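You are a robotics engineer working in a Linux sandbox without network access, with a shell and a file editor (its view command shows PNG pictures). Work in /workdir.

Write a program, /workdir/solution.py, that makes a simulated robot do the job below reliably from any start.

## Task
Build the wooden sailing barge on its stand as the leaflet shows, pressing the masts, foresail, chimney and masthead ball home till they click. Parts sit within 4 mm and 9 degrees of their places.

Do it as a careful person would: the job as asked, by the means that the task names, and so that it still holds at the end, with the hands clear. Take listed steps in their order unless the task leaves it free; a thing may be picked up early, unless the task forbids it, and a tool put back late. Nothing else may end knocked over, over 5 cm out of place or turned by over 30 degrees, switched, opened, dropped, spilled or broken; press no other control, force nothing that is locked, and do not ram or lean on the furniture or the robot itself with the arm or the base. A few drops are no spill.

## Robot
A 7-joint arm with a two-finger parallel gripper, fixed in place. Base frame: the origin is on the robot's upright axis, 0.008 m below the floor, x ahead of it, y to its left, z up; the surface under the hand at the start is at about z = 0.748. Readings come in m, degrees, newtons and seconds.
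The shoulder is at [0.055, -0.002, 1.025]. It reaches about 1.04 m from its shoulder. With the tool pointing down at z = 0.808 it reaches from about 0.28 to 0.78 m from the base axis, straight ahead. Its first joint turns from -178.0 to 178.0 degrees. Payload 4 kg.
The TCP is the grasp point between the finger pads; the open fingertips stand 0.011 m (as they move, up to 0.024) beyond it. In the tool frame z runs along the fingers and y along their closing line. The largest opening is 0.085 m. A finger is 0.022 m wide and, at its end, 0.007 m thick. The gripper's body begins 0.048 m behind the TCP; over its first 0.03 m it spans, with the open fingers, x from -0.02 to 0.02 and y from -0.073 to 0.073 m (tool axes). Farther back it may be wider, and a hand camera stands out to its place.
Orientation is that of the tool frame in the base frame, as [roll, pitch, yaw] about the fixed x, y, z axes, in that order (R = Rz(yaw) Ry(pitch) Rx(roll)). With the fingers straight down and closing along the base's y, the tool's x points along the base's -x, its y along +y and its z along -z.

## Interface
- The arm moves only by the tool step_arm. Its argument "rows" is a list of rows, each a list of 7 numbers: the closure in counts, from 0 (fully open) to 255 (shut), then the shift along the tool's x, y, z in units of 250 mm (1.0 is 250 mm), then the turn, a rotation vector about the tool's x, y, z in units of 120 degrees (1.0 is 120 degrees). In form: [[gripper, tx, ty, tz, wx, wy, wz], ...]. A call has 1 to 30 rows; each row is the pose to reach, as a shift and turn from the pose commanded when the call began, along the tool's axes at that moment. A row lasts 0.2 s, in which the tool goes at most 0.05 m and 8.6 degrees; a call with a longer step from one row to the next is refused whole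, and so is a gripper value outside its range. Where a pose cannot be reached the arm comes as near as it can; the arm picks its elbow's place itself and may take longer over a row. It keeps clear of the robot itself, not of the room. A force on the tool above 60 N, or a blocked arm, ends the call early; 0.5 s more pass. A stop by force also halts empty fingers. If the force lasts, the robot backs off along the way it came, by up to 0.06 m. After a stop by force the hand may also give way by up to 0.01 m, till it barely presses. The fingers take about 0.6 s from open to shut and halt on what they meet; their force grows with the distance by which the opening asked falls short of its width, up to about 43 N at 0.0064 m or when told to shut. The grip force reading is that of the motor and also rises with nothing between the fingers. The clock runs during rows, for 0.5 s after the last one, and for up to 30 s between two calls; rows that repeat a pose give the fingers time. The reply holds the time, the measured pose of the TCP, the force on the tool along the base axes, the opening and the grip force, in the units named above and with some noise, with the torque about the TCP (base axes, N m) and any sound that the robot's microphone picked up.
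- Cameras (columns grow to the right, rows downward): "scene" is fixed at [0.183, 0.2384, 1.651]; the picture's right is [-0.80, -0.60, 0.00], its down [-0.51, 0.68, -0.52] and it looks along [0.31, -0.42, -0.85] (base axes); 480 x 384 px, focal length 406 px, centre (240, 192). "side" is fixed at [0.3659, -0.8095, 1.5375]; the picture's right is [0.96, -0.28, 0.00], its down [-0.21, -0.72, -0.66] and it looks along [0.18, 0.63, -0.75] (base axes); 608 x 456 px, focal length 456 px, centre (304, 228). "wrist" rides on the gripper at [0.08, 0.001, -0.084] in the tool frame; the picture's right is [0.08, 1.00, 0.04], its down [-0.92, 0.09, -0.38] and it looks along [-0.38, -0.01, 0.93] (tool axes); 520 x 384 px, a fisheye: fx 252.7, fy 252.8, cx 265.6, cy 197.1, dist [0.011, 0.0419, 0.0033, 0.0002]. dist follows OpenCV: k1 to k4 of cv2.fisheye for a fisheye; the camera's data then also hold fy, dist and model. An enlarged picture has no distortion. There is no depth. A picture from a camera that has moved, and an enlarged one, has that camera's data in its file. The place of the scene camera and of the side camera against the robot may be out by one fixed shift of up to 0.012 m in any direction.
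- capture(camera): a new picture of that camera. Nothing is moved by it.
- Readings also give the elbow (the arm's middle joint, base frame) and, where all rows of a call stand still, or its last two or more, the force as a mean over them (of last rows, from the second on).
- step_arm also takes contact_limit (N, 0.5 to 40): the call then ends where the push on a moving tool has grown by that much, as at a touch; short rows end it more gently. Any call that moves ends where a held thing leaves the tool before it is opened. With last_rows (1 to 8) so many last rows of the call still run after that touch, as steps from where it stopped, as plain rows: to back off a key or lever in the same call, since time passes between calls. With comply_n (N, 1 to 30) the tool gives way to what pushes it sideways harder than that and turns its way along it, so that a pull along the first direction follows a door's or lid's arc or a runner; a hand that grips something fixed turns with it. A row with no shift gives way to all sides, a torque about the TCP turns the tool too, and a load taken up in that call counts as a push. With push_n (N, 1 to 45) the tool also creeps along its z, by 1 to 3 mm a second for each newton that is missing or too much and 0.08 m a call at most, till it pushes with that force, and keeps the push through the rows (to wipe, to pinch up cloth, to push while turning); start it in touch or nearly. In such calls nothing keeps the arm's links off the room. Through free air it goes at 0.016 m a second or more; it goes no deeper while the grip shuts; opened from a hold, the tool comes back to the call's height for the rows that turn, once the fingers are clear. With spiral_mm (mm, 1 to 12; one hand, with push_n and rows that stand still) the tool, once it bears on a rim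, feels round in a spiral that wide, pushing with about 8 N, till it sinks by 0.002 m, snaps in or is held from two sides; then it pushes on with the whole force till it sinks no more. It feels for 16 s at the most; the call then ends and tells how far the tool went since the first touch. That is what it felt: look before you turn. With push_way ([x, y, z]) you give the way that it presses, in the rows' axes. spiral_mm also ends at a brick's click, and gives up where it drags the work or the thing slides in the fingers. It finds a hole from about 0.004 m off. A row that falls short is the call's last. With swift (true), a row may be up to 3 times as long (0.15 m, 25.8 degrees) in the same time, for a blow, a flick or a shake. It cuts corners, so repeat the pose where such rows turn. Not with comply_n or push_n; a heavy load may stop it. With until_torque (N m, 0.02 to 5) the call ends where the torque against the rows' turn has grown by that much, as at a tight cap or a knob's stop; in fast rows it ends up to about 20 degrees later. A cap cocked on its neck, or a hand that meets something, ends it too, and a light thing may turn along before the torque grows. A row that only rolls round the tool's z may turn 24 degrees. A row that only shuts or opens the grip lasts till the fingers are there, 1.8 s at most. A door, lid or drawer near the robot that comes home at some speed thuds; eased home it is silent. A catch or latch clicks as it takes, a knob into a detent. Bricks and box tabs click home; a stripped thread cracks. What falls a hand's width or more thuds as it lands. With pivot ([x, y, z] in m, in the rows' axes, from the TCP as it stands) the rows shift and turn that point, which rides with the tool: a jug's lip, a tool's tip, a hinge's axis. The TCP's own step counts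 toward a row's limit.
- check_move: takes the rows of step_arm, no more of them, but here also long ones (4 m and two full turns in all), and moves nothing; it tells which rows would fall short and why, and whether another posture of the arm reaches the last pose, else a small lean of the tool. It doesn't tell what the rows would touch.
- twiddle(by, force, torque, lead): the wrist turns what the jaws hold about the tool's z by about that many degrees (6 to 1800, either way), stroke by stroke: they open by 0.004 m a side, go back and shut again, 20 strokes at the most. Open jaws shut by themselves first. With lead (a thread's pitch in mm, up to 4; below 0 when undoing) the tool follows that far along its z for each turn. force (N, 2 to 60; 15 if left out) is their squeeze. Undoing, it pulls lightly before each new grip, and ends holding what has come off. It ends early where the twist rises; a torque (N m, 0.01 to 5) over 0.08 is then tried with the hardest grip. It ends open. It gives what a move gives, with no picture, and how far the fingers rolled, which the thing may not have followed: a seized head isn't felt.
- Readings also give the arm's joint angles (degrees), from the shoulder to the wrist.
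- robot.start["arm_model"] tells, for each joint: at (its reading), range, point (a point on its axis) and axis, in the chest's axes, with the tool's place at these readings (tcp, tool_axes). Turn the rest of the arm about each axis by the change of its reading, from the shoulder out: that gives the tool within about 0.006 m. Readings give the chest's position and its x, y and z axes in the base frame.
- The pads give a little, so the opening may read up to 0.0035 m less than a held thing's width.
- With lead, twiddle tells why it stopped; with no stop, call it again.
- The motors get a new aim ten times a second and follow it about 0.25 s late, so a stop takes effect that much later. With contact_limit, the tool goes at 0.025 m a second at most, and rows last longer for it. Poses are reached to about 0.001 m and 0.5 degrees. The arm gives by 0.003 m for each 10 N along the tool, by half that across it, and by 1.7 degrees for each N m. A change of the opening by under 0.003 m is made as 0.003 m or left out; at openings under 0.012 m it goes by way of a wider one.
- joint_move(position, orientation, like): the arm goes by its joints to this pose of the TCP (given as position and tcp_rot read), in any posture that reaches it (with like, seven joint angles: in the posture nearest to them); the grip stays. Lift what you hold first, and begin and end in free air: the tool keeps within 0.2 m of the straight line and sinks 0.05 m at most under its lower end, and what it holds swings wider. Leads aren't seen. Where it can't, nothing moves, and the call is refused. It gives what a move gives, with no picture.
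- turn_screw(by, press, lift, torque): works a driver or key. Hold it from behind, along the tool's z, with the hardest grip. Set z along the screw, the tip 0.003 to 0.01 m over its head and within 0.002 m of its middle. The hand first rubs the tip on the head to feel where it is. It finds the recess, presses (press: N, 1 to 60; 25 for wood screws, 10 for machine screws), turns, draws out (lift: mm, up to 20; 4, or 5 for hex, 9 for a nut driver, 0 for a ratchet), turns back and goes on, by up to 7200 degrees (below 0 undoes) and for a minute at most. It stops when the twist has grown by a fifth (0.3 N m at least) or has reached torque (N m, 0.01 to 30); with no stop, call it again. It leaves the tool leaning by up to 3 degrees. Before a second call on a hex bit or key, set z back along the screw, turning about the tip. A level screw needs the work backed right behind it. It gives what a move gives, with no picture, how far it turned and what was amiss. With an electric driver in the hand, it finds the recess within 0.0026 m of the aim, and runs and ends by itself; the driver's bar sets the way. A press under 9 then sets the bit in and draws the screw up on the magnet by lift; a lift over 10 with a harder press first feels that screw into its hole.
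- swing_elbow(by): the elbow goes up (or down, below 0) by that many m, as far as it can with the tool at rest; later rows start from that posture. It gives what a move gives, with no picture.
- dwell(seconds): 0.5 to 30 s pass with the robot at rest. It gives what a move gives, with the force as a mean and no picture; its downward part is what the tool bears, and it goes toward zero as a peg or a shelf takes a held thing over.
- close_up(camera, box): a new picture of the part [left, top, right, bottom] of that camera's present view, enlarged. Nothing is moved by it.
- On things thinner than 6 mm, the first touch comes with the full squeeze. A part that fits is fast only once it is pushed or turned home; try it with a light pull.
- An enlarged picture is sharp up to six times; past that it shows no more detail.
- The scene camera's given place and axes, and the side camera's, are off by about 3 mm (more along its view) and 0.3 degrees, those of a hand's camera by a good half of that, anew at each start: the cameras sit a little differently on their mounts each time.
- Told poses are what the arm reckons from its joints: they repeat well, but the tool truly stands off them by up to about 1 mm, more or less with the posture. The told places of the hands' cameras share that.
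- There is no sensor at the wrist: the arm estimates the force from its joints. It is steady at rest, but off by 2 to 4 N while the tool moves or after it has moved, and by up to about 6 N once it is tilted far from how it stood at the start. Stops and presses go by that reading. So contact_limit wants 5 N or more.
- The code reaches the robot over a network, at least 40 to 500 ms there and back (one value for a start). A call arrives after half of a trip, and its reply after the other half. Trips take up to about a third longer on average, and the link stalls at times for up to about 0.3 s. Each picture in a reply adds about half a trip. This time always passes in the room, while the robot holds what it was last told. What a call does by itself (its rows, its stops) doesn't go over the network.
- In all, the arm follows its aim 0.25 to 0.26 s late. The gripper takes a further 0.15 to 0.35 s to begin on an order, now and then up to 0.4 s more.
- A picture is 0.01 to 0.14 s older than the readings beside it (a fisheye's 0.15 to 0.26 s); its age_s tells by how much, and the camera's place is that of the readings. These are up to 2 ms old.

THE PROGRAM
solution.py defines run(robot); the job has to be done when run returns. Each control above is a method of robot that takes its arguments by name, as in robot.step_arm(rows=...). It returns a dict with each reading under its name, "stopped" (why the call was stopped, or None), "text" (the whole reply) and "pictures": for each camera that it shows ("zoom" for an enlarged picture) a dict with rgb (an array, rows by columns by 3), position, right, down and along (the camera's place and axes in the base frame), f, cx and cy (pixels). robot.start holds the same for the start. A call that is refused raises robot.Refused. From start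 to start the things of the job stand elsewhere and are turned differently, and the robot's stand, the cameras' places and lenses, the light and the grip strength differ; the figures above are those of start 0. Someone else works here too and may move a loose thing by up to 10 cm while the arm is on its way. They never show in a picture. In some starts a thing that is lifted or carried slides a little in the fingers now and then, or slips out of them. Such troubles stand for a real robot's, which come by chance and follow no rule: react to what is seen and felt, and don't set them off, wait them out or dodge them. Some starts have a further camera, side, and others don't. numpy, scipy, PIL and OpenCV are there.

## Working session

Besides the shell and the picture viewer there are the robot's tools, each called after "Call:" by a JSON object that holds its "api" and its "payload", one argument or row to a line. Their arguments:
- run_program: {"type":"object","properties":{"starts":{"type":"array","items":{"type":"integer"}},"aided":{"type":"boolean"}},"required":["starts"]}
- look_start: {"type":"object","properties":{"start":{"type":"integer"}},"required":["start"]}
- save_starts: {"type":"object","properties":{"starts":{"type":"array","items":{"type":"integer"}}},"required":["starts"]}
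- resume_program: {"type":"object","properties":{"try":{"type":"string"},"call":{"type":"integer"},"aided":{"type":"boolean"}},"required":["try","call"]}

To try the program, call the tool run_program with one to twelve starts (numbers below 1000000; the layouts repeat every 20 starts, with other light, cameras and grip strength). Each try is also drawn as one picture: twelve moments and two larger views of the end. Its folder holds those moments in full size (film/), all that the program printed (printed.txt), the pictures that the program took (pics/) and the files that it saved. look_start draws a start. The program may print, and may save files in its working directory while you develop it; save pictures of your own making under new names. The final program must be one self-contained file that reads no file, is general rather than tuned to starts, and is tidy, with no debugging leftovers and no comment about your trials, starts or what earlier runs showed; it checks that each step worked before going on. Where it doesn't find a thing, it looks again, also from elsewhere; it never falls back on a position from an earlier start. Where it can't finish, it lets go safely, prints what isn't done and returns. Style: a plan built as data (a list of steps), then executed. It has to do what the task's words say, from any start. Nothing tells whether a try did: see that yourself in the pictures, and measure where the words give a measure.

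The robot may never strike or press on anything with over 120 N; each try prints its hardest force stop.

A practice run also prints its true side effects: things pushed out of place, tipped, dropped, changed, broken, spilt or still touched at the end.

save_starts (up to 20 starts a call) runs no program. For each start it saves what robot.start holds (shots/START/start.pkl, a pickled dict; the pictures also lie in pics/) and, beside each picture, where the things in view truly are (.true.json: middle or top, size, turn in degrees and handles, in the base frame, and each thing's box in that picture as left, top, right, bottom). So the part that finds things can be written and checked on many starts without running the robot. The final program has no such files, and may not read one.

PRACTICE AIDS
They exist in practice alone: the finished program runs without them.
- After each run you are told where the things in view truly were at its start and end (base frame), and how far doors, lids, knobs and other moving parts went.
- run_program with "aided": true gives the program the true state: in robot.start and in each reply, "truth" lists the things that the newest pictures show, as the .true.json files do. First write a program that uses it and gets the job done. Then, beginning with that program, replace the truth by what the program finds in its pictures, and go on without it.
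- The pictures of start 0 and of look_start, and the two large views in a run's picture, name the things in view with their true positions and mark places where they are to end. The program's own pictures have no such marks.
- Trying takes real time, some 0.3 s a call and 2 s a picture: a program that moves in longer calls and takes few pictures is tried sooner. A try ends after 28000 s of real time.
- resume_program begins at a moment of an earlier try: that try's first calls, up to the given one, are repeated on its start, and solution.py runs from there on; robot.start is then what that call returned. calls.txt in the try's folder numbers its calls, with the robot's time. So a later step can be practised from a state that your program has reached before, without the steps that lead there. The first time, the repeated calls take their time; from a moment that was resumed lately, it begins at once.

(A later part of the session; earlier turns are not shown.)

```bash
cd /workdir && cat src/e_bench.py src/f_spot.py src/g_grasp.py
```

```text
# ---------------------------------------------------------------- what stands on the table

class Thing:
    def __init__(self, name, shape, T, score=0.0):
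        self.name, self.shape, self.pose, self.score = name, shape, T, score
        self.step = None

    def middle(self):
        return apply(self.pose, self.shape.middle)


def gap(frame, boxes, points, limit=15.0):
    """The least distance from boxes, given in a frame, to a cloud of points; negative where they cut in."""
    local = apply(inverse(frame), points)
    local = local[((local > boxes[..., 0].min(0) - limit) & (local < boxes[..., 1].max(0) + limit)).all(1)]
    beyond = np.maximum(boxes[:, None, :, 0] - local, local - boxes[:, None, :, 1])
    worst = beyond.max(2)
    near = worst < limit
    return (np.linalg.norm(np.maximum(beyond[near], 0), axis=1) + np.minimum(worst[near], 0)).min(initial=limit)


class Bench:
    """The hull with its board, and the parts whose places are known."""

    def __init__(self, T, scale):
        self.scale = scale
        self.hull = Thing("hull", Shape(hull_pieces(), scale), T)
        self.board = Thing("board", Shape(board_pieces(), scale, 3.0), T)
        self.shapes = {name: Shape(design.pieces, scale) for name, design in KIT.items()}
        self.parts = []
        self.table, self.water = self.at((0, 0, TABLE))[2], self.at((0, 0, WATER))[2]
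        leaflet = [(x, 140 + 0.3 * h, TABLE + h) for x in range(-230, 265, 12) for h in range(0, 305, 12)]
        self.fixtures = np.concatenate([apply(T, self.hull.shape.cloud), apply(T, self.board.shape.dots), self.at(leaflet)])

    def at(self, points):
        return apply(self.hull.pose, np.multiply(points, self.scale))

    def local(self, points):
        return apply(inverse(self.hull.pose), points) / self.scale

    def off_board(self, points):
        """How far points lie outside the board's outline; negative inside."""
        x, y, _ = np.moveaxis(self.local(points), -1, 0)
        return np.max([BOARD[0] - x, x - BOARD[1], BOARD[2] - y, y - BOARD[3]], 0)

    def height(self, points):
        """How high points are above the board or the table under them."""
        return points[..., 2] - np.where(self.off_board(points) < 0, self.water, self.table)

    def things(self, *without):
        return [thing for thing in [self.hull, self.board] + self.parts if thing not in without]

    def blockers(self, *without):
        return [(thing.shape, thing.pose) for thing in self.things(*without)]

    def obstacles(self, *without):
        return np.concatenate([self.fixtures] + [apply(p.pose, p.shape.cloud) for p in self.parts if p not in without])

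    def room(self, frame, boxes, points):
        return min(gap(frame, boxes, points), self.height(apply(frame, box_corners(boxes))).min())

    def expect_masts(self):
        """Till they have been seen, the masts are taken to stand in the board's holders."""
        for name, (x, y, _) in HOLDERS.items():
            self.parts.append(Thing(name, self.shapes[name], pose(self.at((x, y, WATER)), self.hull.pose[:3, :3])))

    def loose(self, name):
        return [part for part in self.parts if part.name == name and part.step is None]


def is_water(rgb):
    hue, saturation, _ = np.moveaxis(cv2.cvtColor(np.float32(rgb) / 255, cv2.COLOR_RGB2HSV), -1, 0)
    return (hue > 150) & (hue < 220) & (saturation > 0.15)


def find_board(view, level):
    """The rough pose of the hull, from the printed water round it, and how well that water shows."""
    cell, count = 6.0, 75
    xs, ys = np.arange(-200, 1500, cell), np.arange(-1100, 1100, cell)
    ground = np.stack([*np.meshgrid(xs, ys), np.full((len(ys), len(xs)), level)], -1)
    pixels = view.project(ground)
    seen = np.float32(view.shows(pixels) * np.where(view.pick(is_water(view.smooth), pixels), 1, -0.5))
    patch = np.stack(np.meshgrid(*[np.arange(-count, count + 1) * cell] * 2), -1)
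    best = (0.0, None)
    for yaw in range(0, 360, 2):
        x, y = np.moveaxis(patch @ turn(Z, yaw)[:2, :2], -1, 0)
        outside = np.max([BOARD[0] - x, x - BOARD[1], BOARD[2] - y, y - BOARD[3]], 0) + 10
        pattern = np.float32(np.select([(abs(x) < 150) & (abs(y) < 50), outside < 0, outside < 40], [-1, 1, -1]))
        _, score, _, (column, row) = cv2.minMaxLoc(cv2.matchTemplate(seen, pattern / abs(pattern).sum(), cv2.TM_CCORR))
        if score > best[0]:
            best = score, pose(ground[row + count, column + count] - WATER * Z, turn(Z, yaw))
    return best


def place_hull(view, T):
    """Tries the hull near a rough pose, and returns where its edges fit the picture best."""
    shape, chart = Shape(hull_pieces()), EdgeChart(view, 3.0 * view.zoom_at(T[:3, 3]))
    shifts = np.array(list(itertools.product(range(-45, 46, 3), range(-45, 46, 3), [0])))
    trials = [chart.best_shift(shape, pose(T[:3, 3] + rise * Z, turn(Z, yaw) @ T[:3, :3]), shifts, 250)
              for yaw in range(-6, 7, 2) for rise in range(-30, 31, 10)]
    fits = [fit_pose(shape, T, [view], trust(50, (0.1, 0.1, 10)), (6, 3, 1.5), most=800)
            for _, T in sorted(trials, key=lambda trial: -trial[0])[:4]]
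    return max(((edge_support(shape, T, [view]), T) for T in fits), key=lambda fit: fit[0])


def measure_hull(views, T, scale, mount):
    """Fits the hull's pose, the kit's size and the hand camera's true seat to pictures from several sides."""
    camera = apply(inverse(views[0].tool), views[0].told[:3, 3])
    spread = np.r_[[50] * 3, np.radians([0.03, 0.03, 10]), 0.04, [2.0] * 3, np.radians([0.2] * 3), [0.4] * 3 * len(views)]
    slips = np.zeros((len(views), 3))
    for reaches in ((8, 4, 2, 1), (3, 1.5, 0.8)):
        shape = Shape(hull_pieces(), scale)
        alone = [fit_pose(shape, T, [view], trust(10, 0.5), reaches, most=1500) for view in views]
        matches = [match_edges(shape, fit, view, 0.6, 2000) if edge_support(shape, fit, [view]) > 0.45 else None
                   for fit, view in zip(alone, views)]
        size = scale
        for _ in range(3):
            known = np.r_[[0] * 6, scale - 1, apply(mount, camera) - camera, np.radians(turn_vector(mount[:3, :3])), slips.ravel()]
            matrix, pull = np.diag(spread ** -2.0), known / spread ** 2
            for k, (view, match) in enumerate(zip(views, matches)):
                if match is not None:
                    points, error, slope = edge_errors(shape, pose(T[:3, 3] + slips[k], T[:3, :3] * scale / size), view, match)
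                    weight = edge_weights(match, match.miss, 1.5) * min(0.3, 100 / len(error))
                    lever, axes = points - T[:3, 3], view.tool[:3, :3]
                    rows = np.c_[slope, np.cross(lever, slope), (lever * slope).sum(1), -slope @ axes,
                                 -np.cross(points - view.eye, slope) @ axes, np.kron(np.eye(len(views))[k], slope)]
                    matrix += rows.T * weight @ rows
                    pull += rows.T @ (weight * error)
            step = -np.linalg.solve(matrix, pull)
            T = pose(T[:3, 3] + step[:3], cv2.Rodrigues(step[3:6])[0] @ T[:3, :3])
            scale *= 1 + step[6]
            mount = shifted(turned_about(mount, apply(mount, camera), cv2.Rodrigues(step[10:13])[0]), step[7:10])
            slips += step[13:].reshape(-1, 3)
            for view in views:
                view.remount(mount)
    return T, scale, mount


# ---------------------------------------------------------------- telling the parts in pictures

# Ranges of hue, saturation and brightness.
COLOURS = {
    "red": ((-25, 12), (0.5, 1), (0.1, 1)),
    "rust": ((-20, 20), (0.35, 1), (0.1, 1)),
    "wood": ((14, 48), (0.33, 1), (0.12, 1)),
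    "ochre": ((22, 55), (0.45, 1), (0.12, 1)),
    "green": ((80, 165), (0.17, 1), (0.08, 1)),
    "blue": ((212, 255), (0.35, 1), (0.08, 1)),
    "white": ((-60, 300), (0, 0.25), (0.35, 1)),
    "black": ((-60, 300), (0, 0.4), (0, 0.36)),
}
SURE, LIKELY = 0.65, 0.42

Blob = namedtuple("Blob", "mask middle radius")


def likeness(rgb, colour):
    """How well pixels pass for one of the kit's colours, from 0 to 1."""
    if colour == "striped":
        return np.maximum(likeness(rgb, "red"), likeness(rgb, "white"))
    hsv = cv2.cvtColor(np.float32(rgb).reshape(1, -1, 3) / 255, cv2.COLOR_RGB2HSV).reshape(np.shape(rgb))
    hsv[..., 0] = (hsv[..., 0] + 60) % 360 - 60
    low, high = np.transpose(COLOURS[colour])
    return np.clip(1 + np.minimum(hsv - low, high - hsv) / (10, 0.12, 0.1), 0, 1).prod(-1)


def colour_support(shape, T, views, blockers=()):
    """The share of a shape's visible skin that has the right colour in the pictures."""
    found = [np.zeros(1)]
    for view in views:
        eye = apply(inverse(T), view.eye)
        index = np.flatnonzero((unit(eye - shape.skin) * shape.normals).sum(1) > 0.4)
        index = index[::len(index) // 150 + 1]
        index = index[~shape.hides(shape.skin[index], eye) & in_sight(apply(T, shape.skin[index]), view, blockers)]
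        rgb = view.pick(view.smooth, view.project(apply(T, shape.skin[index])))
        found += [likeness(rgb[shape.colours[index] == colour], colour) for colour in set(shape.colours[index])]
    return float(np.concatenate(found).mean())


def agreement(shape, T, views, blockers=()):
    return edge_support(shape, T, views, blockers) * min(1.0, 0.3 + colour_support(shape, T, views, blockers))


def alike(name, T):
    """All the poses in which a part looks the same as in this one."""
    return np.array([T @ pose(rotation=turn(Z, 360 * k / KIT[name].turns)) for k in range(KIT[name].turns)])


@functools.lru_cache(maxsize=None)
def rest_turns(name):
    """The rotations in which a part can lie on a level top, the steadiest first."""
    shape = Shape(KIT[name].pieces)
    if not shape.walls:
        return [np.eye(3)]
    grid = shape.middle + np.stack(np.meshgrid(*[np.linspace(-0.5, 0.5, 30)] * 3), -1).reshape(-1, 3) * np.ptp(shape.corners, 0)
    corners = shape.corners - grid[shape.contains(grid)].mean(0)
    stands, rests = [], []
    for face in np.unique(ConvexHull(corners).equations.round(4), axis=0):
        rotation = turn_onto(-face[:3], Z)
        lying = corners @ rotation.T
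        foot = cv2.convexHull(np.float32(lying[lying[:, 2] < lying[:, 2].min() + 0.2, :2]))
        stands.append((cv2.pointPolygonTest(foot, (0, 0), True), rotation))
    for margin, rotation in sorted(stands, key=lambda stand: -stand[0]):
        ups = alike(name, pose(rotation=rotation))[:, 2, :3]
        if margin > -0.4 and all(angle(ups, rest[2]).min() > 20 for rest in rests):
            rests.append(rotation)
    return rests


def find_blobs(bench, view, known, within=None):
    """Masks round the clear edges that belong neither to the board nor to a known thing."""
    zoom = view.zoom_at(view.on_level(view.size / 2, bench.water))
    ground = view.on_level(np.indices(view.size).T, bench.water)
    hue = cv2.cvtColor(view.smooth, cv2.COLOR_RGB2HSV)[..., 0]
    afloat = bench.off_board(ground) < -RIM
    sample = hue[afloat & is_water(view.smooth)]
    water = afloat & (abs(hue - (np.median(sample) if len(sample) else 0)) < 17)
    disc = cv2.getStructuringElement(cv2.MORPH_ELLIPSE, (2 * int(1.5 * zoom) + 1,) * 2)
    explained = cv2.erode(np.uint8(water), disc) | view.covered | np.uint8(bench.local(ground)[..., 1] > 135)
    for inset, z in ((0, TABLE), (0, WATER), (RIM, WATER)):
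        rim = oblong(*np.add(BOARD, (inset, -inset, inset, -inset)))
        rim = np.linspace(rim, np.roll(rim, -1, 0), 30, axis=1).reshape(-1, 2)
        cv2.polylines(explained, [np.int32(view.project(bench.at(at_height(rim, z))))], True, 1, int(4.5 * zoom))
    for thing in known:
        view.paint(explained, [apply(thing.pose, solid) for solid in thing.shape.solids[thing is bench.board:]], 2.5 * zoom)
    edges = (cv2.Canny(np.uint8(view.smooth), 25, 55, L2gradient=True) > 0) & (explained == 0)
    if within is not None:
        edges &= within
    count, labels = cv2.connectedComponents(cv2.dilate(np.uint8(edges), disc, iterations=2))
    pixels, owners = np.argwhere(edges)[:, ::-1], labels[edges]
    blobs = []
    for label in np.flatnonzero(np.bincount(owners, minlength=count) > 25 * zoom):
        outline = cv2.convexHull(np.int32(pixels[owners == label]))
        middle, radius = cv2.minEnclosingCircle(outline)
        if min(cv2.minAreaRect(outline)[1]) > 5.5 * zoom:
            mask = cv2.dilate(cv2.fillConvexPoly(np.zeros_like(explained), outline, 1), disc) > 0
            blobs.append(Blob(mask, view.on_level(middle, bench.water + 8), radius / zoom))
    return blobs


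def guesses(bench, chart, blob, name):
    """Rough poses in which a part may lie with its middle in a blob, the likeliest first."""
    view, shape = chart.view, bench.shapes[name]
    zoom = view.zoom_at(blob.middle)
    stride = max(2, int(1.7 * zoom))
    mask = blob.mask[::stride, ::stride]
    tones, counts = np.unique(shape.colours, return_counts=True)
    tinted = mask * likeness(view.smooth[::stride, ::stride], tones[counts.argmax()].replace("striped", "red"))
    if blob.radius < 0.5 * shape.radius or tinted.sum() * (stride / zoom) ** 2 < 4 * shape.radius:
        return []
    width = int(min(shape.radius, 20) * 1.4 * zoom / stride)
    count, groups = cv2.connectedComponents(np.uint8(mask & (cv2.blur(tinted, (width, width)) > 0.1)))
    found = []
    for group, rest in itertools.product(range(1, count), rest_turns(name)):
        pixels = np.argwhere(groups == group)[:, ::-1] * stride
        spot = view.on_level(pixels.mean(0), bench.water)
        places = view.on_level(pixels, spot[2] - bench.height(spot) - ((shape.corners - shape.middle) @ rest[2]).min())
        middle = places.mean(0)
        span = 360 / KIT[name].turns if abs(rest[2, 2]) > 0.99 else 360
        turns = [turn(Z, yaw) @ rest for yaw in np.arange(0, span, np.clip(330 / shape.radius, 5, 15))]
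        trials = [chart.best_shift(shape, pose(middle - R @ shape.middle, R), places - middle) for R in turns]
        trials.sort(key=lambda trial: -trial[0])
        found += trials[:1] + [trial for trial in trials if apart(trial[1], trials[0][1])[1] > 40][:1]
    found = [(score * min(1.0, 0.4 + colour_support(shape, T, [view])), T) for score, T in found]
    return [T for score, T in sorted(found, key=lambda trial: -trial[0]) if score > 0.35][:5]


def showing(views, shape, T):
    """The pictures that show most of a shape."""
    return [view for view in views if view.shows(view.project(apply(T, shape.cloud))).mean() > 0.65]


def fit_lying(bench, name, T, views, blockers):
    """Fits a loose part so that it rests on the board or the table, level unless leaning fits better."""
    shape = bench.shapes[name]
    views = showing(views, shape, T)[:3]
    if not views:
        return Thing(name, shape, T)

    def settled(T, tilt):
        for reaches in ((3.0, 2.0), (1.5, 0.8)):
            sight = apply(T, shape.middle) - views[0].eye
            T = shifted(T, -sight / sight[2] * bench.height(apply(T, shape.cloud)).min())
            T = fit_pose(shape, T, views, trust((10, 10, 0.1 + tilt / 15), (tilt, tilt, 15)), reaches, blockers=blockers)
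        afloat = abs(bench.height(apply(T, shape.cloud)).min())
        return Thing(name, shape, T, agreement(shape, T, views, blockers) - 0.02 * afloat)

    ups = np.concatenate([alike(name, pose(rotation=rest))[:, 2, :3] for rest in rest_turns(name)]) @ T[:3, :3].T
    level = settled(turned_about(T, apply(T, shape.middle), turn_onto(ups[ups[:, 2].argmax()], Z)), 0.2)
    leaning = settled(fit_pose(shape, T, views, trust(8, 12), (4.0, 3.0), blockers=blockers), 10)
    on_edge = abs(bench.off_board(apply(leaning.pose, shape.cloud))).min() < 2
    leaning.score -= 0.02 if on_edge else 0.06
    return max(level, leaning, key=lambda part: part.score)


def overlap(a, b):
    """The larger share of either thing that lies in the other's place, seen from above."""
    if np.linalg.norm(a.middle() - b.middle()) > a.shape.radius + b.shape.radius:
        return 0.0
    clouds = [apply(thing.pose, thing.shape.cloud)[:, :2] for thing in (a, b)]
    return max((cKDTree(one).query(other)[0] < 2).mean() for one, other in (clouds, clouds[::-1]))


def explain(bench, chart, blob, names, known, views, depth=3):
    """Every likely reading of a blob as a part, and of what is left of it beside the best reading."""
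    blockers = [(thing.shape, thing.pose) for thing in known]
    parts = [fit_lying(bench, name, T, views, blockers) for name in names for T in guesses(bench, chart, blob, name)]
    parts = sorted((part for part in parts if part.score > LIKELY), key=lambda part: -part.score)
    if parts and depth and blob.radius > 15:
        known = known + parts[:1]
        for rest in find_blobs(bench, chart.view, known, blob.mask):
            parts += explain(bench, chart, rest, names, known, views, depth - 1)
    return parts


def choose_readings(parts, names):
    """The best readings that do not contradict each other, each name at most as often as it is listed."""
    found, wanted = [], list(names)
    for part in sorted(parts, key=lambda part: -part.score):
        if part.name in wanted and all(overlap(part, other) < 0.5 for other in found):
            wanted.remove(part.name)
            found.append(part)
    return found


# ---------------------------------------------------------------- choosing grasps

STANDOFF = 45.0
REGRASP_COST = 2.5

Grasps = namedtuple("Grasps", "tools widths costs")
Move = namedtuple("Move", "cost grasp width start opening goal release")


@functools.lru_cache(maxsize=None)
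def grasps_of(name, scale):
    """Tool poses in a part's frame; one costs more the less of its grip's faces the pads cover."""
    tools, widths, costs = [], [], []
    for rank, (axis, box) in enumerate(KIT[name].grips):
        across = np.abs(axis).argmax()
        frame, box = turn_onto(np.eye(3)[across], axis), np.reshape(box, (3, 2)) * scale
        centre, width = frame @ box.mean(1), np.ptp(box[across])
        face = np.array(list(itertools.product(*np.linspace(*box.T, 11, axis=1)))) @ frame.T - centre
        face = face[abs(face @ axis) < 0.01]
        shares, sides = [], []
        for swing, side in itertools.product(np.arange(0, 360, 7.5), (axis, -axis)):
            ahead = turn(axis, swing) @ frame[:, across - 1]
            rotation = np.c_[np.cross(side, ahead), side, ahead]
            x, _, z = (face @ rotation).T
            for aside, past in itertools.product((-8, -4, 0, 4, 8), np.arange(-1, z.max() + 2.5, 1.5)):
                tools.append(pose(centre + rotation @ (aside, 0, past - fingertip(width)), rotation))
                shares.append((np.clip((11 - abs(x - aside)) / 3, 0, 1) * np.clip((past - z) / 3, 0, 1)).mean())
                sides.append(aside)
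        widths += [width] * len(shares)
        costs += list(3 * ramp(np.divide(shares, max(shares)), 1, 0.22) + np.square(sides) / 200 + 0.15 * rank)
    usable = np.isfinite(costs)
    return Grasps(np.array(tools)[usable], np.array(widths)[usable], np.array(costs)[usable])


class Reach:
    """What each grasp costs with a part at each of some poses; the room for the hand is checked on demand."""

    def __init__(self, hand, part, grasps, poses, extra=0.0):
        self.hand, self.part, self.grasps, self.poses = hand, part, grasps, poses
        self.points = hand.bench.obstacles(part)
        self.tools = poses[:, None] @ grasps.tools
        self.costs = hand.strain(self.tools) + (angle(self.tools[..., :3, 2], -Z) / 55) ** 2 + np.reshape(extra, (-1, 1))
        for width in np.unique(grasps.widths):
            columns, corners = grasps.widths == width, box_corners(hand.boxes(width)).reshape(-1, 3)
            corners = corners[ConvexHull(corners).vertices]
            lowest = (self.tools[:, columns, 2, :3] @ corners.T).min(-1) + self.tools[:, columns, 2, 3]
            self.costs[:, columns] += np.where(lowest < hand.bench.table + 0.8, np.inf, 0)
        self.openings = {}

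    def settle(self, column):
        """Checks the cheapest pose for a grasp; tells whether it had been checked before."""
        row = self.costs[:, column].argmin()
        if (row, column) in self.openings:
            return True
        tool, width, bench = self.tools[row, column], self.grasps.widths[column], self.hand.bench
        sweep = np.array([(0, 0), (0, 0), (-STANDOFF, 0)])
        if gap(self.grasps.tools[column], self.hand.boxes(width + 4) + sweep, self.part.shape.cloud) < 1.2:
            self.costs[:, column] = np.inf
            return False
        options = []
        shut = bench.room(tool, finger_boxes(width), self.points)
        for play in (6.0, 3.0):
            room = shut if shut < 0.8 else min(shut, bench.room(tool, self.hand.boxes(width + 2 * play) + sweep, self.points))
            options.append((2 * ramp(room, 3.5, 0.8) + (6 - play) / 10, width + 2 * play))
            if room >= min(shut, 3.5):
                break
        cost, self.openings[row, column] = min(options)
        self.costs[row, column] += cost
        return False

    def choice(self, column):
        row = self.costs[:, column].argmin()
        return self.poses[row], self.openings[row, column]


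def cheapest(take, put, limit=np.inf):
    """The cheapest move with one grasp that suits both ends, or None if none is under the limit."""
    grasps = take.grasps
    total = grasps.costs + take.costs.min(0) + put.costs.min(0)
    while total.min() < limit:
        k = total.argmin()
        if put.settle(k) and take.settle(k):
            return Move(total[k], grasps.tools[k], grasps.widths[k], *take.choice(k), *put.choice(k))
        total[k] = grasps.costs[k] + take.costs[:, k].min() + put.costs[:, k].min()
    return None


def stopovers(hand, part):
    """Poses in which a part can be put down on a free spot that the arm reaches easily."""
    bench = hand.bench
    spots = bench.at(list(itertools.product(range(-280, 281, 14), range(-330, -90, 14), [WATER])))
    free = np.minimum(cKDTree(bench.obstacles(part)[:, :2]).query(spots[:, :2])[0], part.shape.radius + 45)
    merit = (free - abs(np.linalg.norm((spots - hand.shoulder)[:, :2], axis=1) - 490) / 8
             - np.linalg.norm(spots - part.middle(), axis=1) / 25 + 8 * (bench.off_board(spots) < 0))
    spot = spots[merit.argmax()]
    poses = []
    for rest, yaw in itertools.product(rest_turns(part.name), range(0, 360, 30)):
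        rotation = turn(Z, yaw) @ rest
        T = pose(spot - rotation @ part.shape.middle, rotation)
        poses.append(shifted(T, -bench.height(apply(T, part.shape.corners)).min() * Z))
    return np.array(poses)


def plan_move(hand, part, seat, held=None, near=None):
    """The next move towards a seat: straight there, or to a stopover for a new grasp. Tells which it is."""
    grasps = grasps_of(part.name, hand.bench.scale)
    first = held or grasps
    take = Reach(hand, part, first, alike(part.name, part.pose)[:1 if held else None])
    if held:
        take.costs[:], take.openings[0, 0] = 0, hand.opening
    if near is not None:
        take.costs += np.minimum((angle(take.tools[..., :3, 0], near[:3, 0]) + angle(take.tools[..., :3, 2], near[:3, 2])) / 80, 0.6)
    direct = cheapest(take, Reach(hand, part, first, alike(part.name, seat)))
    if direct and direct.cost < REGRASP_COST + 1:
        return direct, True
    stops = stopovers(hand, part)
    takes = [Reach(hand, part, grasps, alike(part.name, T)) for T in stops]
    onward, to_go = Reach(hand, part, grasps, alike(part.name, seat)), np.full(len(stops), np.inf)
    for _ in range(3):
        for k, again in enumerate(takes):
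            move = cheapest(again, onward, onward.costs.min() + 7)
            to_go[k] = min(to_go[k], move.cost + REGRASP_COST if move else np.inf)
        move = cheapest(take, Reach(hand, part, first, stops, to_go), direct.cost if direct else np.inf)
        if move or direct:
            return move or direct, not move
        onward = Reach(hand, part, grasps, stops, to_go)
    raise Trouble("there is no room to grasp it")
```

```bash
cd /workdir && cat src/h_hand.py src/i_survey.py src/j_build.py
```

```text
# ---------------------------------------------------------------- getting about and looking

class Hand(Arm):
    """The arm with its camera, moving clear of what is on the bench."""

    def __init__(self, robot):
        super().__init__(robot)
        self.lens = robot.start["pictures"]["wrist"]
        self.camera = inverse(self.tool) @ View(self.lens, self.tool).told
        self.mount = np.eye(4)
        self.bench = None
        self.held, self.hold = None, None

    def room(self, tool, points):
        room = self.bench.room(tool, self.boxes(self.opening), points)
        return min(room, self.bench.room(tool @ self.hold, self.held.shape.boxes, points)) if self.held else room

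    def leg(self, a, b, stride=42.0):
        """Poses from one polar pose to another, close enough together for a row each."""
        step = b - a
        way = np.linalg.norm([np.radians(step[0]) * max(a[1], b[1]), step[1], step[2]])
        swing = abs(step[0]) + np.linalg.norm(step[3:]) * 1.1
        return self.from_polar(np.linspace(a, b, int(max(way, swing * 5.2) / stride) + 2))

    def route(self, goal):
        """A low path to the goal that stays in reach and clear of everything, or None."""
        points = self.bench.obstacles(self.held)
        ends = self.polar(self.aim), self.polar(goal)
        needs = [min(10.0, self.room(T, points) - 0.7) for T in (self.aim, goal)]

        def passable(a, b, need):
            poses = self.leg(a, b, 14.0)
            stuck = np.isinf(self.strain(poses))
            return (not stuck[stuck.argmin() if a is ends[0] else 0:].any()
                    and all(self.room(T, points) > need for T in poses[1:]))

        for rise, draw_in, lean in sorted(itertools.product((0, 25, 55, 90, 140, 200, 270), (0, 70, 180), (1, 0.5, 0)),
                                          key=lambda way: way[0] + 0.7 * way[1] + 150 * (1 - way[2])):
            top = max(ends[0][2], ends[1][2]) + rise
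            a, b = (np.r_[end[0], end[1] + np.clip(480 - end[1], -draw_in, draw_in), top, end[3:5] * lean, end[5]] for end in ends)
            if (passable(ends[0], a, needs[0]) and passable(b, ends[1], needs[1])
                    and passable(a, b, 10.0 if rise else max(5.0, min(needs)))):
                return np.concatenate([self.leg(p, q)[1:] for p, q in ((ends[0], a), (a, b), (b, ends[1]))])
        return None

    def travel(self, goal):
        for _ in range(3):
            path = self.route(goal)
            if path is None:
                break
            if self.follow(path):
                return
            self.unwind()
        raise Trouble("there is no clear way for the arm")

    def unwind(self):
        """Rises into free air and brings the elbow back up."""
        bearing, _, _, _, _, spin = self.polar(self.aim)
        self.move(shifted(self.aim, np.clip(self.bench.table + 280 - self.aim[2, 3], 0, 80) * Z))
        high = self.from_polar([bearing, 400, self.bench.table + 300, 0, 0, np.clip(spin, -90, 90)])[0]
        self.move(pose(high[:3, 3], self.aim[:3, :3]))
        self.jump(high)

    def zoom(self, point, half):
        """An enlarged picture that shows half mm to each side of a point."""
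        local = apply(inverse(self.tool @ self.camera), point)
        flat = (local[:2] + half * np.array([(-1, 0), (1, 0), (0, -1), (0, 1)])) / local[2]
        bent = cv2.fisheye.distortPoints(flat[None], np.eye(3), np.array(self.lens["dist"], float))[0]
        pixels = np.clip(bent * self.lens["f"] + (self.lens["cx"], self.lens["cy"]), 0, np.shape(self.lens["rgb"])[1::-1])
        reply = self.robot.close_up(camera="wrist", box=np.r_[pixels.min(0), pixels.max(0)].tolist())
        view = View(reply["pictures"]["zoom"], self.tool, self.mount)
        view.paint(view.covered, apply(self.tool, box_corners(finger_boxes(self.opening))), 1 + view.f / 200)
        return view

    def look(self, point, half, distance, sight=-Z, spin=None):
        """Brings the camera to look at a point, as nearly along the wished line of sight as the arm allows."""
        bearing = self.polar(pose(point, DOWNWARD))[0]
        spin = self.polar(self.aim)[5] if spin is None else spin
        turns = np.array(list(itertools.product([bearing], [0], [0], (-25, 0, 25), range(-60, 21, 10), spin + np.arange(-120, 121, 30))))
        options = []
        for slant in (10, 20):
            tools = self.from_polar(turns)
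            ray = turn(Y, -slant) @ Z
            tools[:, :3, 3] = point - tools[:, :3, :3] @ (self.camera[:3, 3] + distance * ray)
            costs = self.strain(tools) + angle(tools[:, :3, :3] @ ray, sight) / 15 + abs(turns[:, 5] - spin) / 90
            options += zip(costs, tools)
        points = self.bench.obstacles(self.held)
        for cost, tool in sorted(options, key=lambda option: option[0])[:60]:
            if np.isfinite(cost) and self.room(tool, points) > 12 and self.route(tool) is not None:
                self.travel(tool)
                return self.zoom(point, half)
        raise Trouble("the camera cannot get there")


# ---------------------------------------------------------------- finding the hull

# Place along the hull, line of sight in the hull's axes, and spin of the hand.
HULL_VIEWS = [(90, (0.6, 0.3, -1), 90), (-90, (-0.3, 0.3, -1), 90), (0, (0, 0.8, -1), 0), (30, (0, 0, -1), 0),
              (-90, (-0.6, 0.3, -1), -90), (90, (0.3, 0.3, -1), -90)]


def find_hull(hand):
    """Finds the board in a fixed camera, then measures the hull closely with the hand's camera."""
    hand.jump(hand.from_polar(np.r_[hand.polar(hand.aim)[:3], 0, 0, 0])[0])
    level = hand.shoulder[2] - 275
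    cameras = [name for name in ("scene", "side") if name in hand.robot.start["pictures"]]
    for bearing, camera in itertools.product((None, 70, -70), cameras):
        if bearing is not None:
            hand.jump(hand.from_polar([bearing, 350, level + 330, 0, 0, 0])[0])
        score, T = find_board(View(hand.robot.capture(camera=camera)["pictures"][camera], np.eye(4)), level)
        if score < 0.25:
            continue
        hand.bench = Bench(shifted(T, 20 * Z), 1.0)
        views = [hand.look(T[:3, 3], 190, 380, spin=0)]
        support, T = place_hull(views[0], T)
        if support > 0.45:
            break
    else:
        raise Trouble("the hull is not to be seen")
    hand.bench, scale = Bench(T, 1.0), 1.0
    hand.bench.expect_masts()
    for x, sight, spin in HULL_VIEWS:
        views.append(hand.look(apply(T, (x, 0, 0)), 85, 230, T[:3, :3] @ sight, spin))
        if len(views) in (2, len(HULL_VIEWS) + 1):
            T, scale, hand.mount = measure_hull(views, T, scale, hand.mount)
    hand.bench = Bench(T, scale)
    hand.bench.expect_masts()


# ---------------------------------------------------------------- building

HOVER = 6.0
TILES = [(x * way, y) for y, way in ((50, 1), (-130, -1), (-310, 1)) for x in (345, 115, -115, -345)]


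class Builder:
    def __init__(self, robot):
        self.hand = Hand(robot)
        find_hull(self.hand)
        self.bench = self.hand.bench

    # Finding loose parts

    def missing(self):
        names = [step.part for step in PLAN]
        for part in self.bench.parts:
            names.remove(part.name)
        return names

    def search(self, places, sight=-Z):
        """Looks down on one place after another, till every part is accounted for."""
        hand, bench = self.hand, self.bench
        names, known, readings, views = self.missing(), bench.things(), [], []
        found = []
        for place in places:
            try:
                square_on = hand.polar(pose(place, bench.hull.pose[:3, :3] @ turn(Z, 90) @ DOWNWARD))[5]
                wide = hand.look(place, 150, 370, sight, square_on)
            except Trouble:
                continue
            for blob in find_blobs(bench, wide, known + [part for part in found if part.score > SURE]):
                view = hand.zoom(blob.middle, max(60.0, blob.radius + 25))
                chart = EdgeChart(view, 2.0 * view.zoom_at(blob.middle))
                for close in find_blobs(bench, view, known):
                    if np.linalg.norm(close.middle - blob.middle) < max(blob.radius, close.radius):
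                        readings += explain(bench, chart, close, sorted(set(names)), known, [view] + views)
            views.append(wide)
            found = choose_readings(readings, names)
            if sum(part.score > SURE for part in found) == len(names):
                break
        bench.parts += found
        LOG('search', [(p.name, round(p.score, 2), p.middle().round(1).tolist(), round(angle(p.pose[:3, 2], Z))) for p in found], 'missing', self.missing())  # DEV

    def locate(self, name):
        """A loose part of this name; if none is known, the table is searched again, also from other sides."""
        bench = self.bench
        for offset, slope in (((0, 0), 0), ((60, -60), 0.4), ((-60, 40), -0.4)):
            if bench.loose(name):
                break
            places = sorted(bench.at(at_height(np.add(TILES, offset), WATER)), key=lambda p: np.linalg.norm(p - self.lost_at))
            self.search([np.r_[self.lost_at[:2], bench.water]] + places, bench.hull.pose[:3, :3] @ (slope, 0, -1))
        if not bench.loose(name):
            raise Lost("it is not to be found")
        return max(bench.loose(name), key=lambda part: part.score)

    def forget(self, part):
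        self.bench.parts.remove(part)
        self.lost_at = part.middle()

    def recognise(self, part, views):
        """Fits a loose part afresh to close pictures; it may turn out to lie otherwise than was thought."""
        bench = self.bench
        blockers = bench.blockers(part)
        T = fit_pose(part.shape, part.pose, views, trust((3, 3, 0.7), 3), (5.0, 3.0, 1.5, 0.8), pivot=np.zeros(3), blockers=blockers)
        readings = [Thing(part.name, part.shape, T, agreement(part.shape, T, views, blockers))]
        upheld = bench.height(apply(T, part.shape.cloud)).min() > 4 or (part.name in HOLDERS and T[2, 2] > 0.9)
        if not upheld or readings[0].score < LIKELY:
            readings = [fit_lying(bench, part.name, part.pose, views, blockers)]
            chart = EdgeChart(views[0], 2.0 * views[0].zoom_at(part.middle()))
            for blob in find_blobs(bench, views[0], bench.things(part)):
                if np.linalg.norm(blob.middle - part.middle()) < blob.radius + 25:
                    readings += explain(bench, chart, blob, [part.name], bench.things(part), views, 0)
        best = max(readings, key=lambda reading: reading.score)
        LOG('recognise', part.name, len(views), 'score', best.score, 'moved', best.middle() - part.middle(), 'axis %.1f' % angle(best.pose[:3, 2], part.pose[:3, 2]), 'up', best.pose[2, :3], 'others', sorted({round(r.score, 2) for r in readings if angle(r.pose[:3, 2], best.pose[:3, 2]) > 20})[-2:], 'vs truth', TRUTH(best))  # DEV
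        SHOW('recognise', views, best)  # DEV
        if best.score < LIKELY:
            self.forget(part)
            raise Trouble("it is no longer where it was")
        part.pose, part.score = best.pose, best.score

    # Taking and carrying

    def take(self, part, seat):
        hand, bench = self.hand, self.bench
        half = min(part.shape.radius + 18, 85)
        hand.set_fingers(FULL_OPENING)
        axis = part.pose[:3, 2] * (1, 1, 0)
        outward = unit((part.middle() - hand.shoulder) * (1, 1, 0))
        slope = 0.5 * outward if np.linalg.norm(axis) < 0.8 else 0.7 * axis * np.sign(axis @ outward)
        aside = hand.look(part.middle(), half, 150 + half, slope - Z)
        self.recognise(part, [aside])
        move, _ = plan_move(hand, part, seat)
        for _ in range(3):
            hand.travel(move.start @ move.grasp @ pose((0, 0, -STANDOFF)))
            self.recognise(part, [hand.zoom(part.middle(), half), aside])
            move, _ = plan_move(hand, part, seat, near=move.start @ move.grasp)
            tool = move.start @ move.grasp
            shift, swing = apart(tool @ pose((0, 0, -STANDOFF)), hand.aim)
            if shift < 15 and swing < 20:
                break
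        else:
            hand.travel(tool @ pose((0, 0, -STANDOFF)))
        LOG('take', part.name, 'cost', move.cost, 'final', _, 'width', move.width, 'opening', move.opening, 'polar', hand.polar(tool), 'put', hand.polar(move.goal @ move.grasp), 'axis', move.grasp[:3, 1], 'tip', apply(move.grasp, (0, 0, fingertip(move.width))))  # DEV
        part.pose = move.start
        hand.set_fingers(move.opening)
        hand.move(tool @ pose((0, 0, -30)))
        if not hand.move(tool, contact_limit=8) and apart(tool, hand.tool)[0] > 2.5:
            hand.move(tool @ pose((0, 0, -STANDOFF)))
            raise Trouble("the fingers met something on their way")
        hold = inverse(hand.tool) @ part.pose
        hand.set_fingers(0)
        if abs(hand.opening + 1 - move.width) > min(3.5, 0.6 * move.width):
            self.let_go(move.opening)
            raise Trouble("the fingers did not close on it squarely")
        pinch = apply(hold @ move.grasp, (0, 0, fingertip(move.width) - 6))
        hold = turned_about(hold, pinch, turn_onto(hold[:3, :3] @ move.grasp[:3, 1], Y))
        hand.held, hand.hold, self.width = part, shifted(hold, -pinch[1] * Y), move.width
        hand.move(shifted(hand.aim, 32 * Z), 12)
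        self.check_hold(hand.zoom(apply(hand.tool @ hand.hold, part.shape.middle), min(part.shape.radius + 12, 70)))

    def check_hold(self, view):
        """Measures how the part sits in the fingers, where it may have slid."""
        hand, part = self.hand, self.hand.held
        part.pose = hand.tool @ hand.hold
        if hand.opening < min(1.5, self.width / 3):
            hand.held = None
            self.forget(part)
            raise Trouble("it slipped out of the fingers")
        axes, pinch = hand.tool[:3, :3], apply(hand.tool, (0, 0, fingertip(self.width) - 6))
        pivot, blockers = apply(inverse(part.pose), pinch), self.bench.blockers(part)
        firm = trust((1, 0.5, 1), (1, 2, 1), axes) + trust((99, 99, 0.1), 99, turn_onto(Z, pinch - view.eye))
        T = fit_pose(part.shape, part.pose, [view], firm, (2.0, 1.0, 0.6), pivot=pivot, blockers=blockers)
        fits = [(edge_support(part.shape, T, [view], blockers) + 0.03, T)]
        if fits[0][0] < SURE or np.linalg.norm(apply(T, pivot) - pinch) > 1:
            chart = EdgeChart(view, 1.2 * view.zoom_at(pinch))
            slides = np.array(list(itertools.product(np.arange(-8, 9), [0], np.arange(-4, 13)))) @ axes.T
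            trials = [chart.best_shift(part.shape, turned_about(part.pose, pinch, turn(axes[:, 1], swing)), slides)
                      for swing in range(-42, 43, 6)]
            for _, T in sorted(trials, key=lambda trial: -trial[0])[:4] + fits[:1]:
                T = fit_pose(part.shape, T, [view], trust((5, 0.5, 5), (1.5, 15, 1.5), axes), (2.0, 1.5, 1.0, 0.6),
                             anchor=part.pose, pivot=pivot, blockers=blockers)
                fits.append((edge_support(part.shape, T, [view], blockers), T))
        score, T = max(fits, key=lambda fit: fit[0])
        LOG('hold', part.name, [round(f[0], 2) for f in fits], 'slid', (apply(T, pivot) - pinch) @ axes, 'turned', turn_vector(T[:3, :3] @ part.pose[:3, :3].T) @ axes)  # DEV
        SHOW('hold', [view], Thing(part.name, part.shape, T, score))  # DEV
        if score < 0.35:
            raise Trouble("it does not sit in the fingers as it should")
        part.pose, hand.hold = T, inverse(hand.tool) @ T

    def let_go(self, opening):
        hand = self.hand
        if hand.held:
            hand.held.pose, hand.held = hand.tool @ hand.hold, None
        hand.set_fingers(opening)
        hand.move(hand.aim @ pose((0, 0, -STANDOFF)), 15)

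    def put_down(self, goal, opening):
        hand = self.hand
        tool = goal @ inverse(hand.hold)
        hand.travel(shifted(tool, 20 * Z))
        hand.move(shifted(tool, -3 * Z), 2, contact_limit=5)
        self.let_go(opening)

    # Seating

    def host(self, step):
        for thing in self.bench.things():
            if thing.name == step.host and (thing.step or thing is self.bench.hull):
                return thing
        raise Lost("the %s is not in place" % step.host)

    def seat_of(self, step, view=None):
        """Where a step's part belongs; with a picture, as its host shows in that picture."""
        host, place = self.host(step), np.multiply(step.place, self.bench.scale)
        if view is None:
            return host.pose @ pose(place)
        play = (0.03, 0.03, 0.1) if host is self.bench.hull else 0.5
        blockers = self.bench.blockers(host, self.bench.board)
        T = fit_pose(host.shape, host.pose, [view], trust((1, 1, 0.03), play), (2.5, 1.2, 0.6), pivot=place, most=2000,
                     blockers=blockers)
        support = edge_support(host.shape, T, [view], blockers)
        LOG('host', host.name, support, apply(T, place) - apply(host.pose, place), turn_vector(T[:3, :3] @ host.pose[:3, :3].T))  # DEV
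        return (T if support > 0.4 else host.pose) @ pose(place)

    def line_up(self, step, goal):
        """Brings the held part just over its seat, by sight; returns the seat."""
        hand, part = self.hand, self.hand.held
        variant = inverse(self.seat_of(step)) @ goal
        above = (KIT[step.part].lead * self.bench.scale + HOVER) * Z
        hand.travel(shifted(goal, above + 12 * Z) @ inverse(hand.hold))
        for _ in range(3):
            view = hand.zoom((hand.tool @ hand.hold)[:3, 3] - 6 * Z, np.clip(part.shape.radius + 15, 38, 58))
            self.check_hold(view)
            goal = self.seat_of(step, view) @ variant
            shift, swing = apart(shifted(goal, above), part.pose)
            LOG('line_up', part.pose[:3, 3] - goal[:3, 3] - above, swing)  # DEV
            if shift < 0.7 and swing < 1:
                break
            hand.move(shifted(goal, above) @ inverse(hand.hold), contact_limit=8)
            if shift < 2 and swing < 2:
                break
        return goal

    def insert(self, step, goal):
        """Slides the held part down to its seat, feeling for the way in and pressing where it has to click."""
        hand = self.hand
        tool = goal @ inverse(hand.hold)

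        def short():
            return hand.tool[2, 3] - tool[2, 3]

        hand.sounds.clear()
        hand.move(shifted(tool, -2 * Z), 3, contact_limit=6)
        LOG('insert', step.part, 'short', short())  # DEV
        if short() > 4.5:
            hand.press(12, spiral_mm=3)
            LOG('spiral short', short())  # DEV
        if step.clicks and short() < 4.5 and "click" not in hand.sounds:
            hand.move(shifted(tool, -16 * Z), 1.5, contact_limit=40)
            LOG('press short', short(), hand.sounds)  # DEV
        if short() > 4.5:
            hand.move(shifted(hand.aim, (KIT[step.part].lead + HOVER + 6 - short()) * Z), 8)
            return False
        return True

    def inspect(self, part, step, view):
        """Fits a part near its seat and tells how far it is off, in mm and in degrees."""
        seats = alike(part.name, self.seat_of(step, view))
        seat = min(seats, key=lambda T: apart(T, part.pose)[1])
        blockers = self.bench.blockers(part)
        fits = [fit_pose(part.shape, T, [view], trust((0.2, 0.2, 3), 3), anchor=seat, pivot=np.zeros(3), blockers=blockers)
                for T in (seat, part.pose, shifted(seat, 5 * Z))]
        part.score, T = max(((agreement(part.shape, T, [view], blockers), T) for T in fits), key=lambda fit: fit[0])
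        shift, swing = min((apart(T, other) for other in seats), key=lambda off: off[1])
        part.pose = shifted(T, self.seat_of(step)[:3, 3] - seat[:3, 3])
        LOG('inspect', part.name, part.score, (inverse(seat) @ T)[:3, 3], turn_vector((inverse(seat) @ T)[:3, :3]))  # DEV
        SHOW('inspect', [view], Thing(part.name, part.shape, T, part.score))  # DEV
        return shift, angle(T[:3, 2], seat[:3, 2]) if KIT[part.name].turns == ROUND else swing

    def attempt(self, step):
        """One go at a step; tells whether the part is seated, rather than put down for a new grasp."""
        hand, seat = self.hand, self.seat_of(step)
        part = self.locate(step.part)
        self.take(part, seat)
        for _ in range(3):
            part.pose = hand.tool @ hand.hold
            move, final = plan_move(hand, part, seat, Grasps(inverse(hand.hold)[None], np.array([self.width]), np.zeros(1)))
            if not final:
                self.put_down(move.goal, move.release)
                return False
            if self.insert(step, self.line_up(step, move.goal)):
                break
        else:
            raise Trouble("it does not go onto its seat")
        self.let_go(move.release)
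        hand.set_fingers(FULL_OPENING)
        shift, swing = self.inspect(part, step, hand.zoom(part.middle(), min(part.shape.radius + 25, 85)))
        if part.score < LIKELY or shift > 2.5 or swing > 6:
            raise Trouble("it did not stay on its seat")
        part.step = step
        return True

    def free_hand(self):
        """Puts down whatever is still held."""
        hand, part = self.hand, self.hand.held
        if part:
            part.pose = hand.tool @ hand.hold
            held = Grasps(inverse(hand.hold)[None], np.array([self.width]), np.zeros(1))
            reach = Reach(hand, part, held, stopovers(hand, part))
            move = cheapest(reach, reach)
            self.put_down(move.goal, move.release)

    def carry_out(self, step):
        for _ in range(8):
            try:
                if self.attempt(step):
                    return
            except Lost:
                raise
            except Trouble as trouble:
                LOG('TROUBLE', step.part, trouble); print('TROUBLE', step.part, trouble)  # DEV
                self.free_hand()
        raise Trouble("it failed every time")


def run(robot):
    builder = Builder(robot)
    DEVINIT(builder)  # DEV
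    builder.lost_at = builder.bench.at((0, -130, WATER))
    builder.search(builder.bench.at(at_height(TILES, WATER)))
    for step in PLAN:
        LOG('STEP', step.part)  # DEV
        try:
            builder.carry_out(step)
        except Trouble as trouble:
            print("Not done: %s (%s)." % (step.part, trouble))
```

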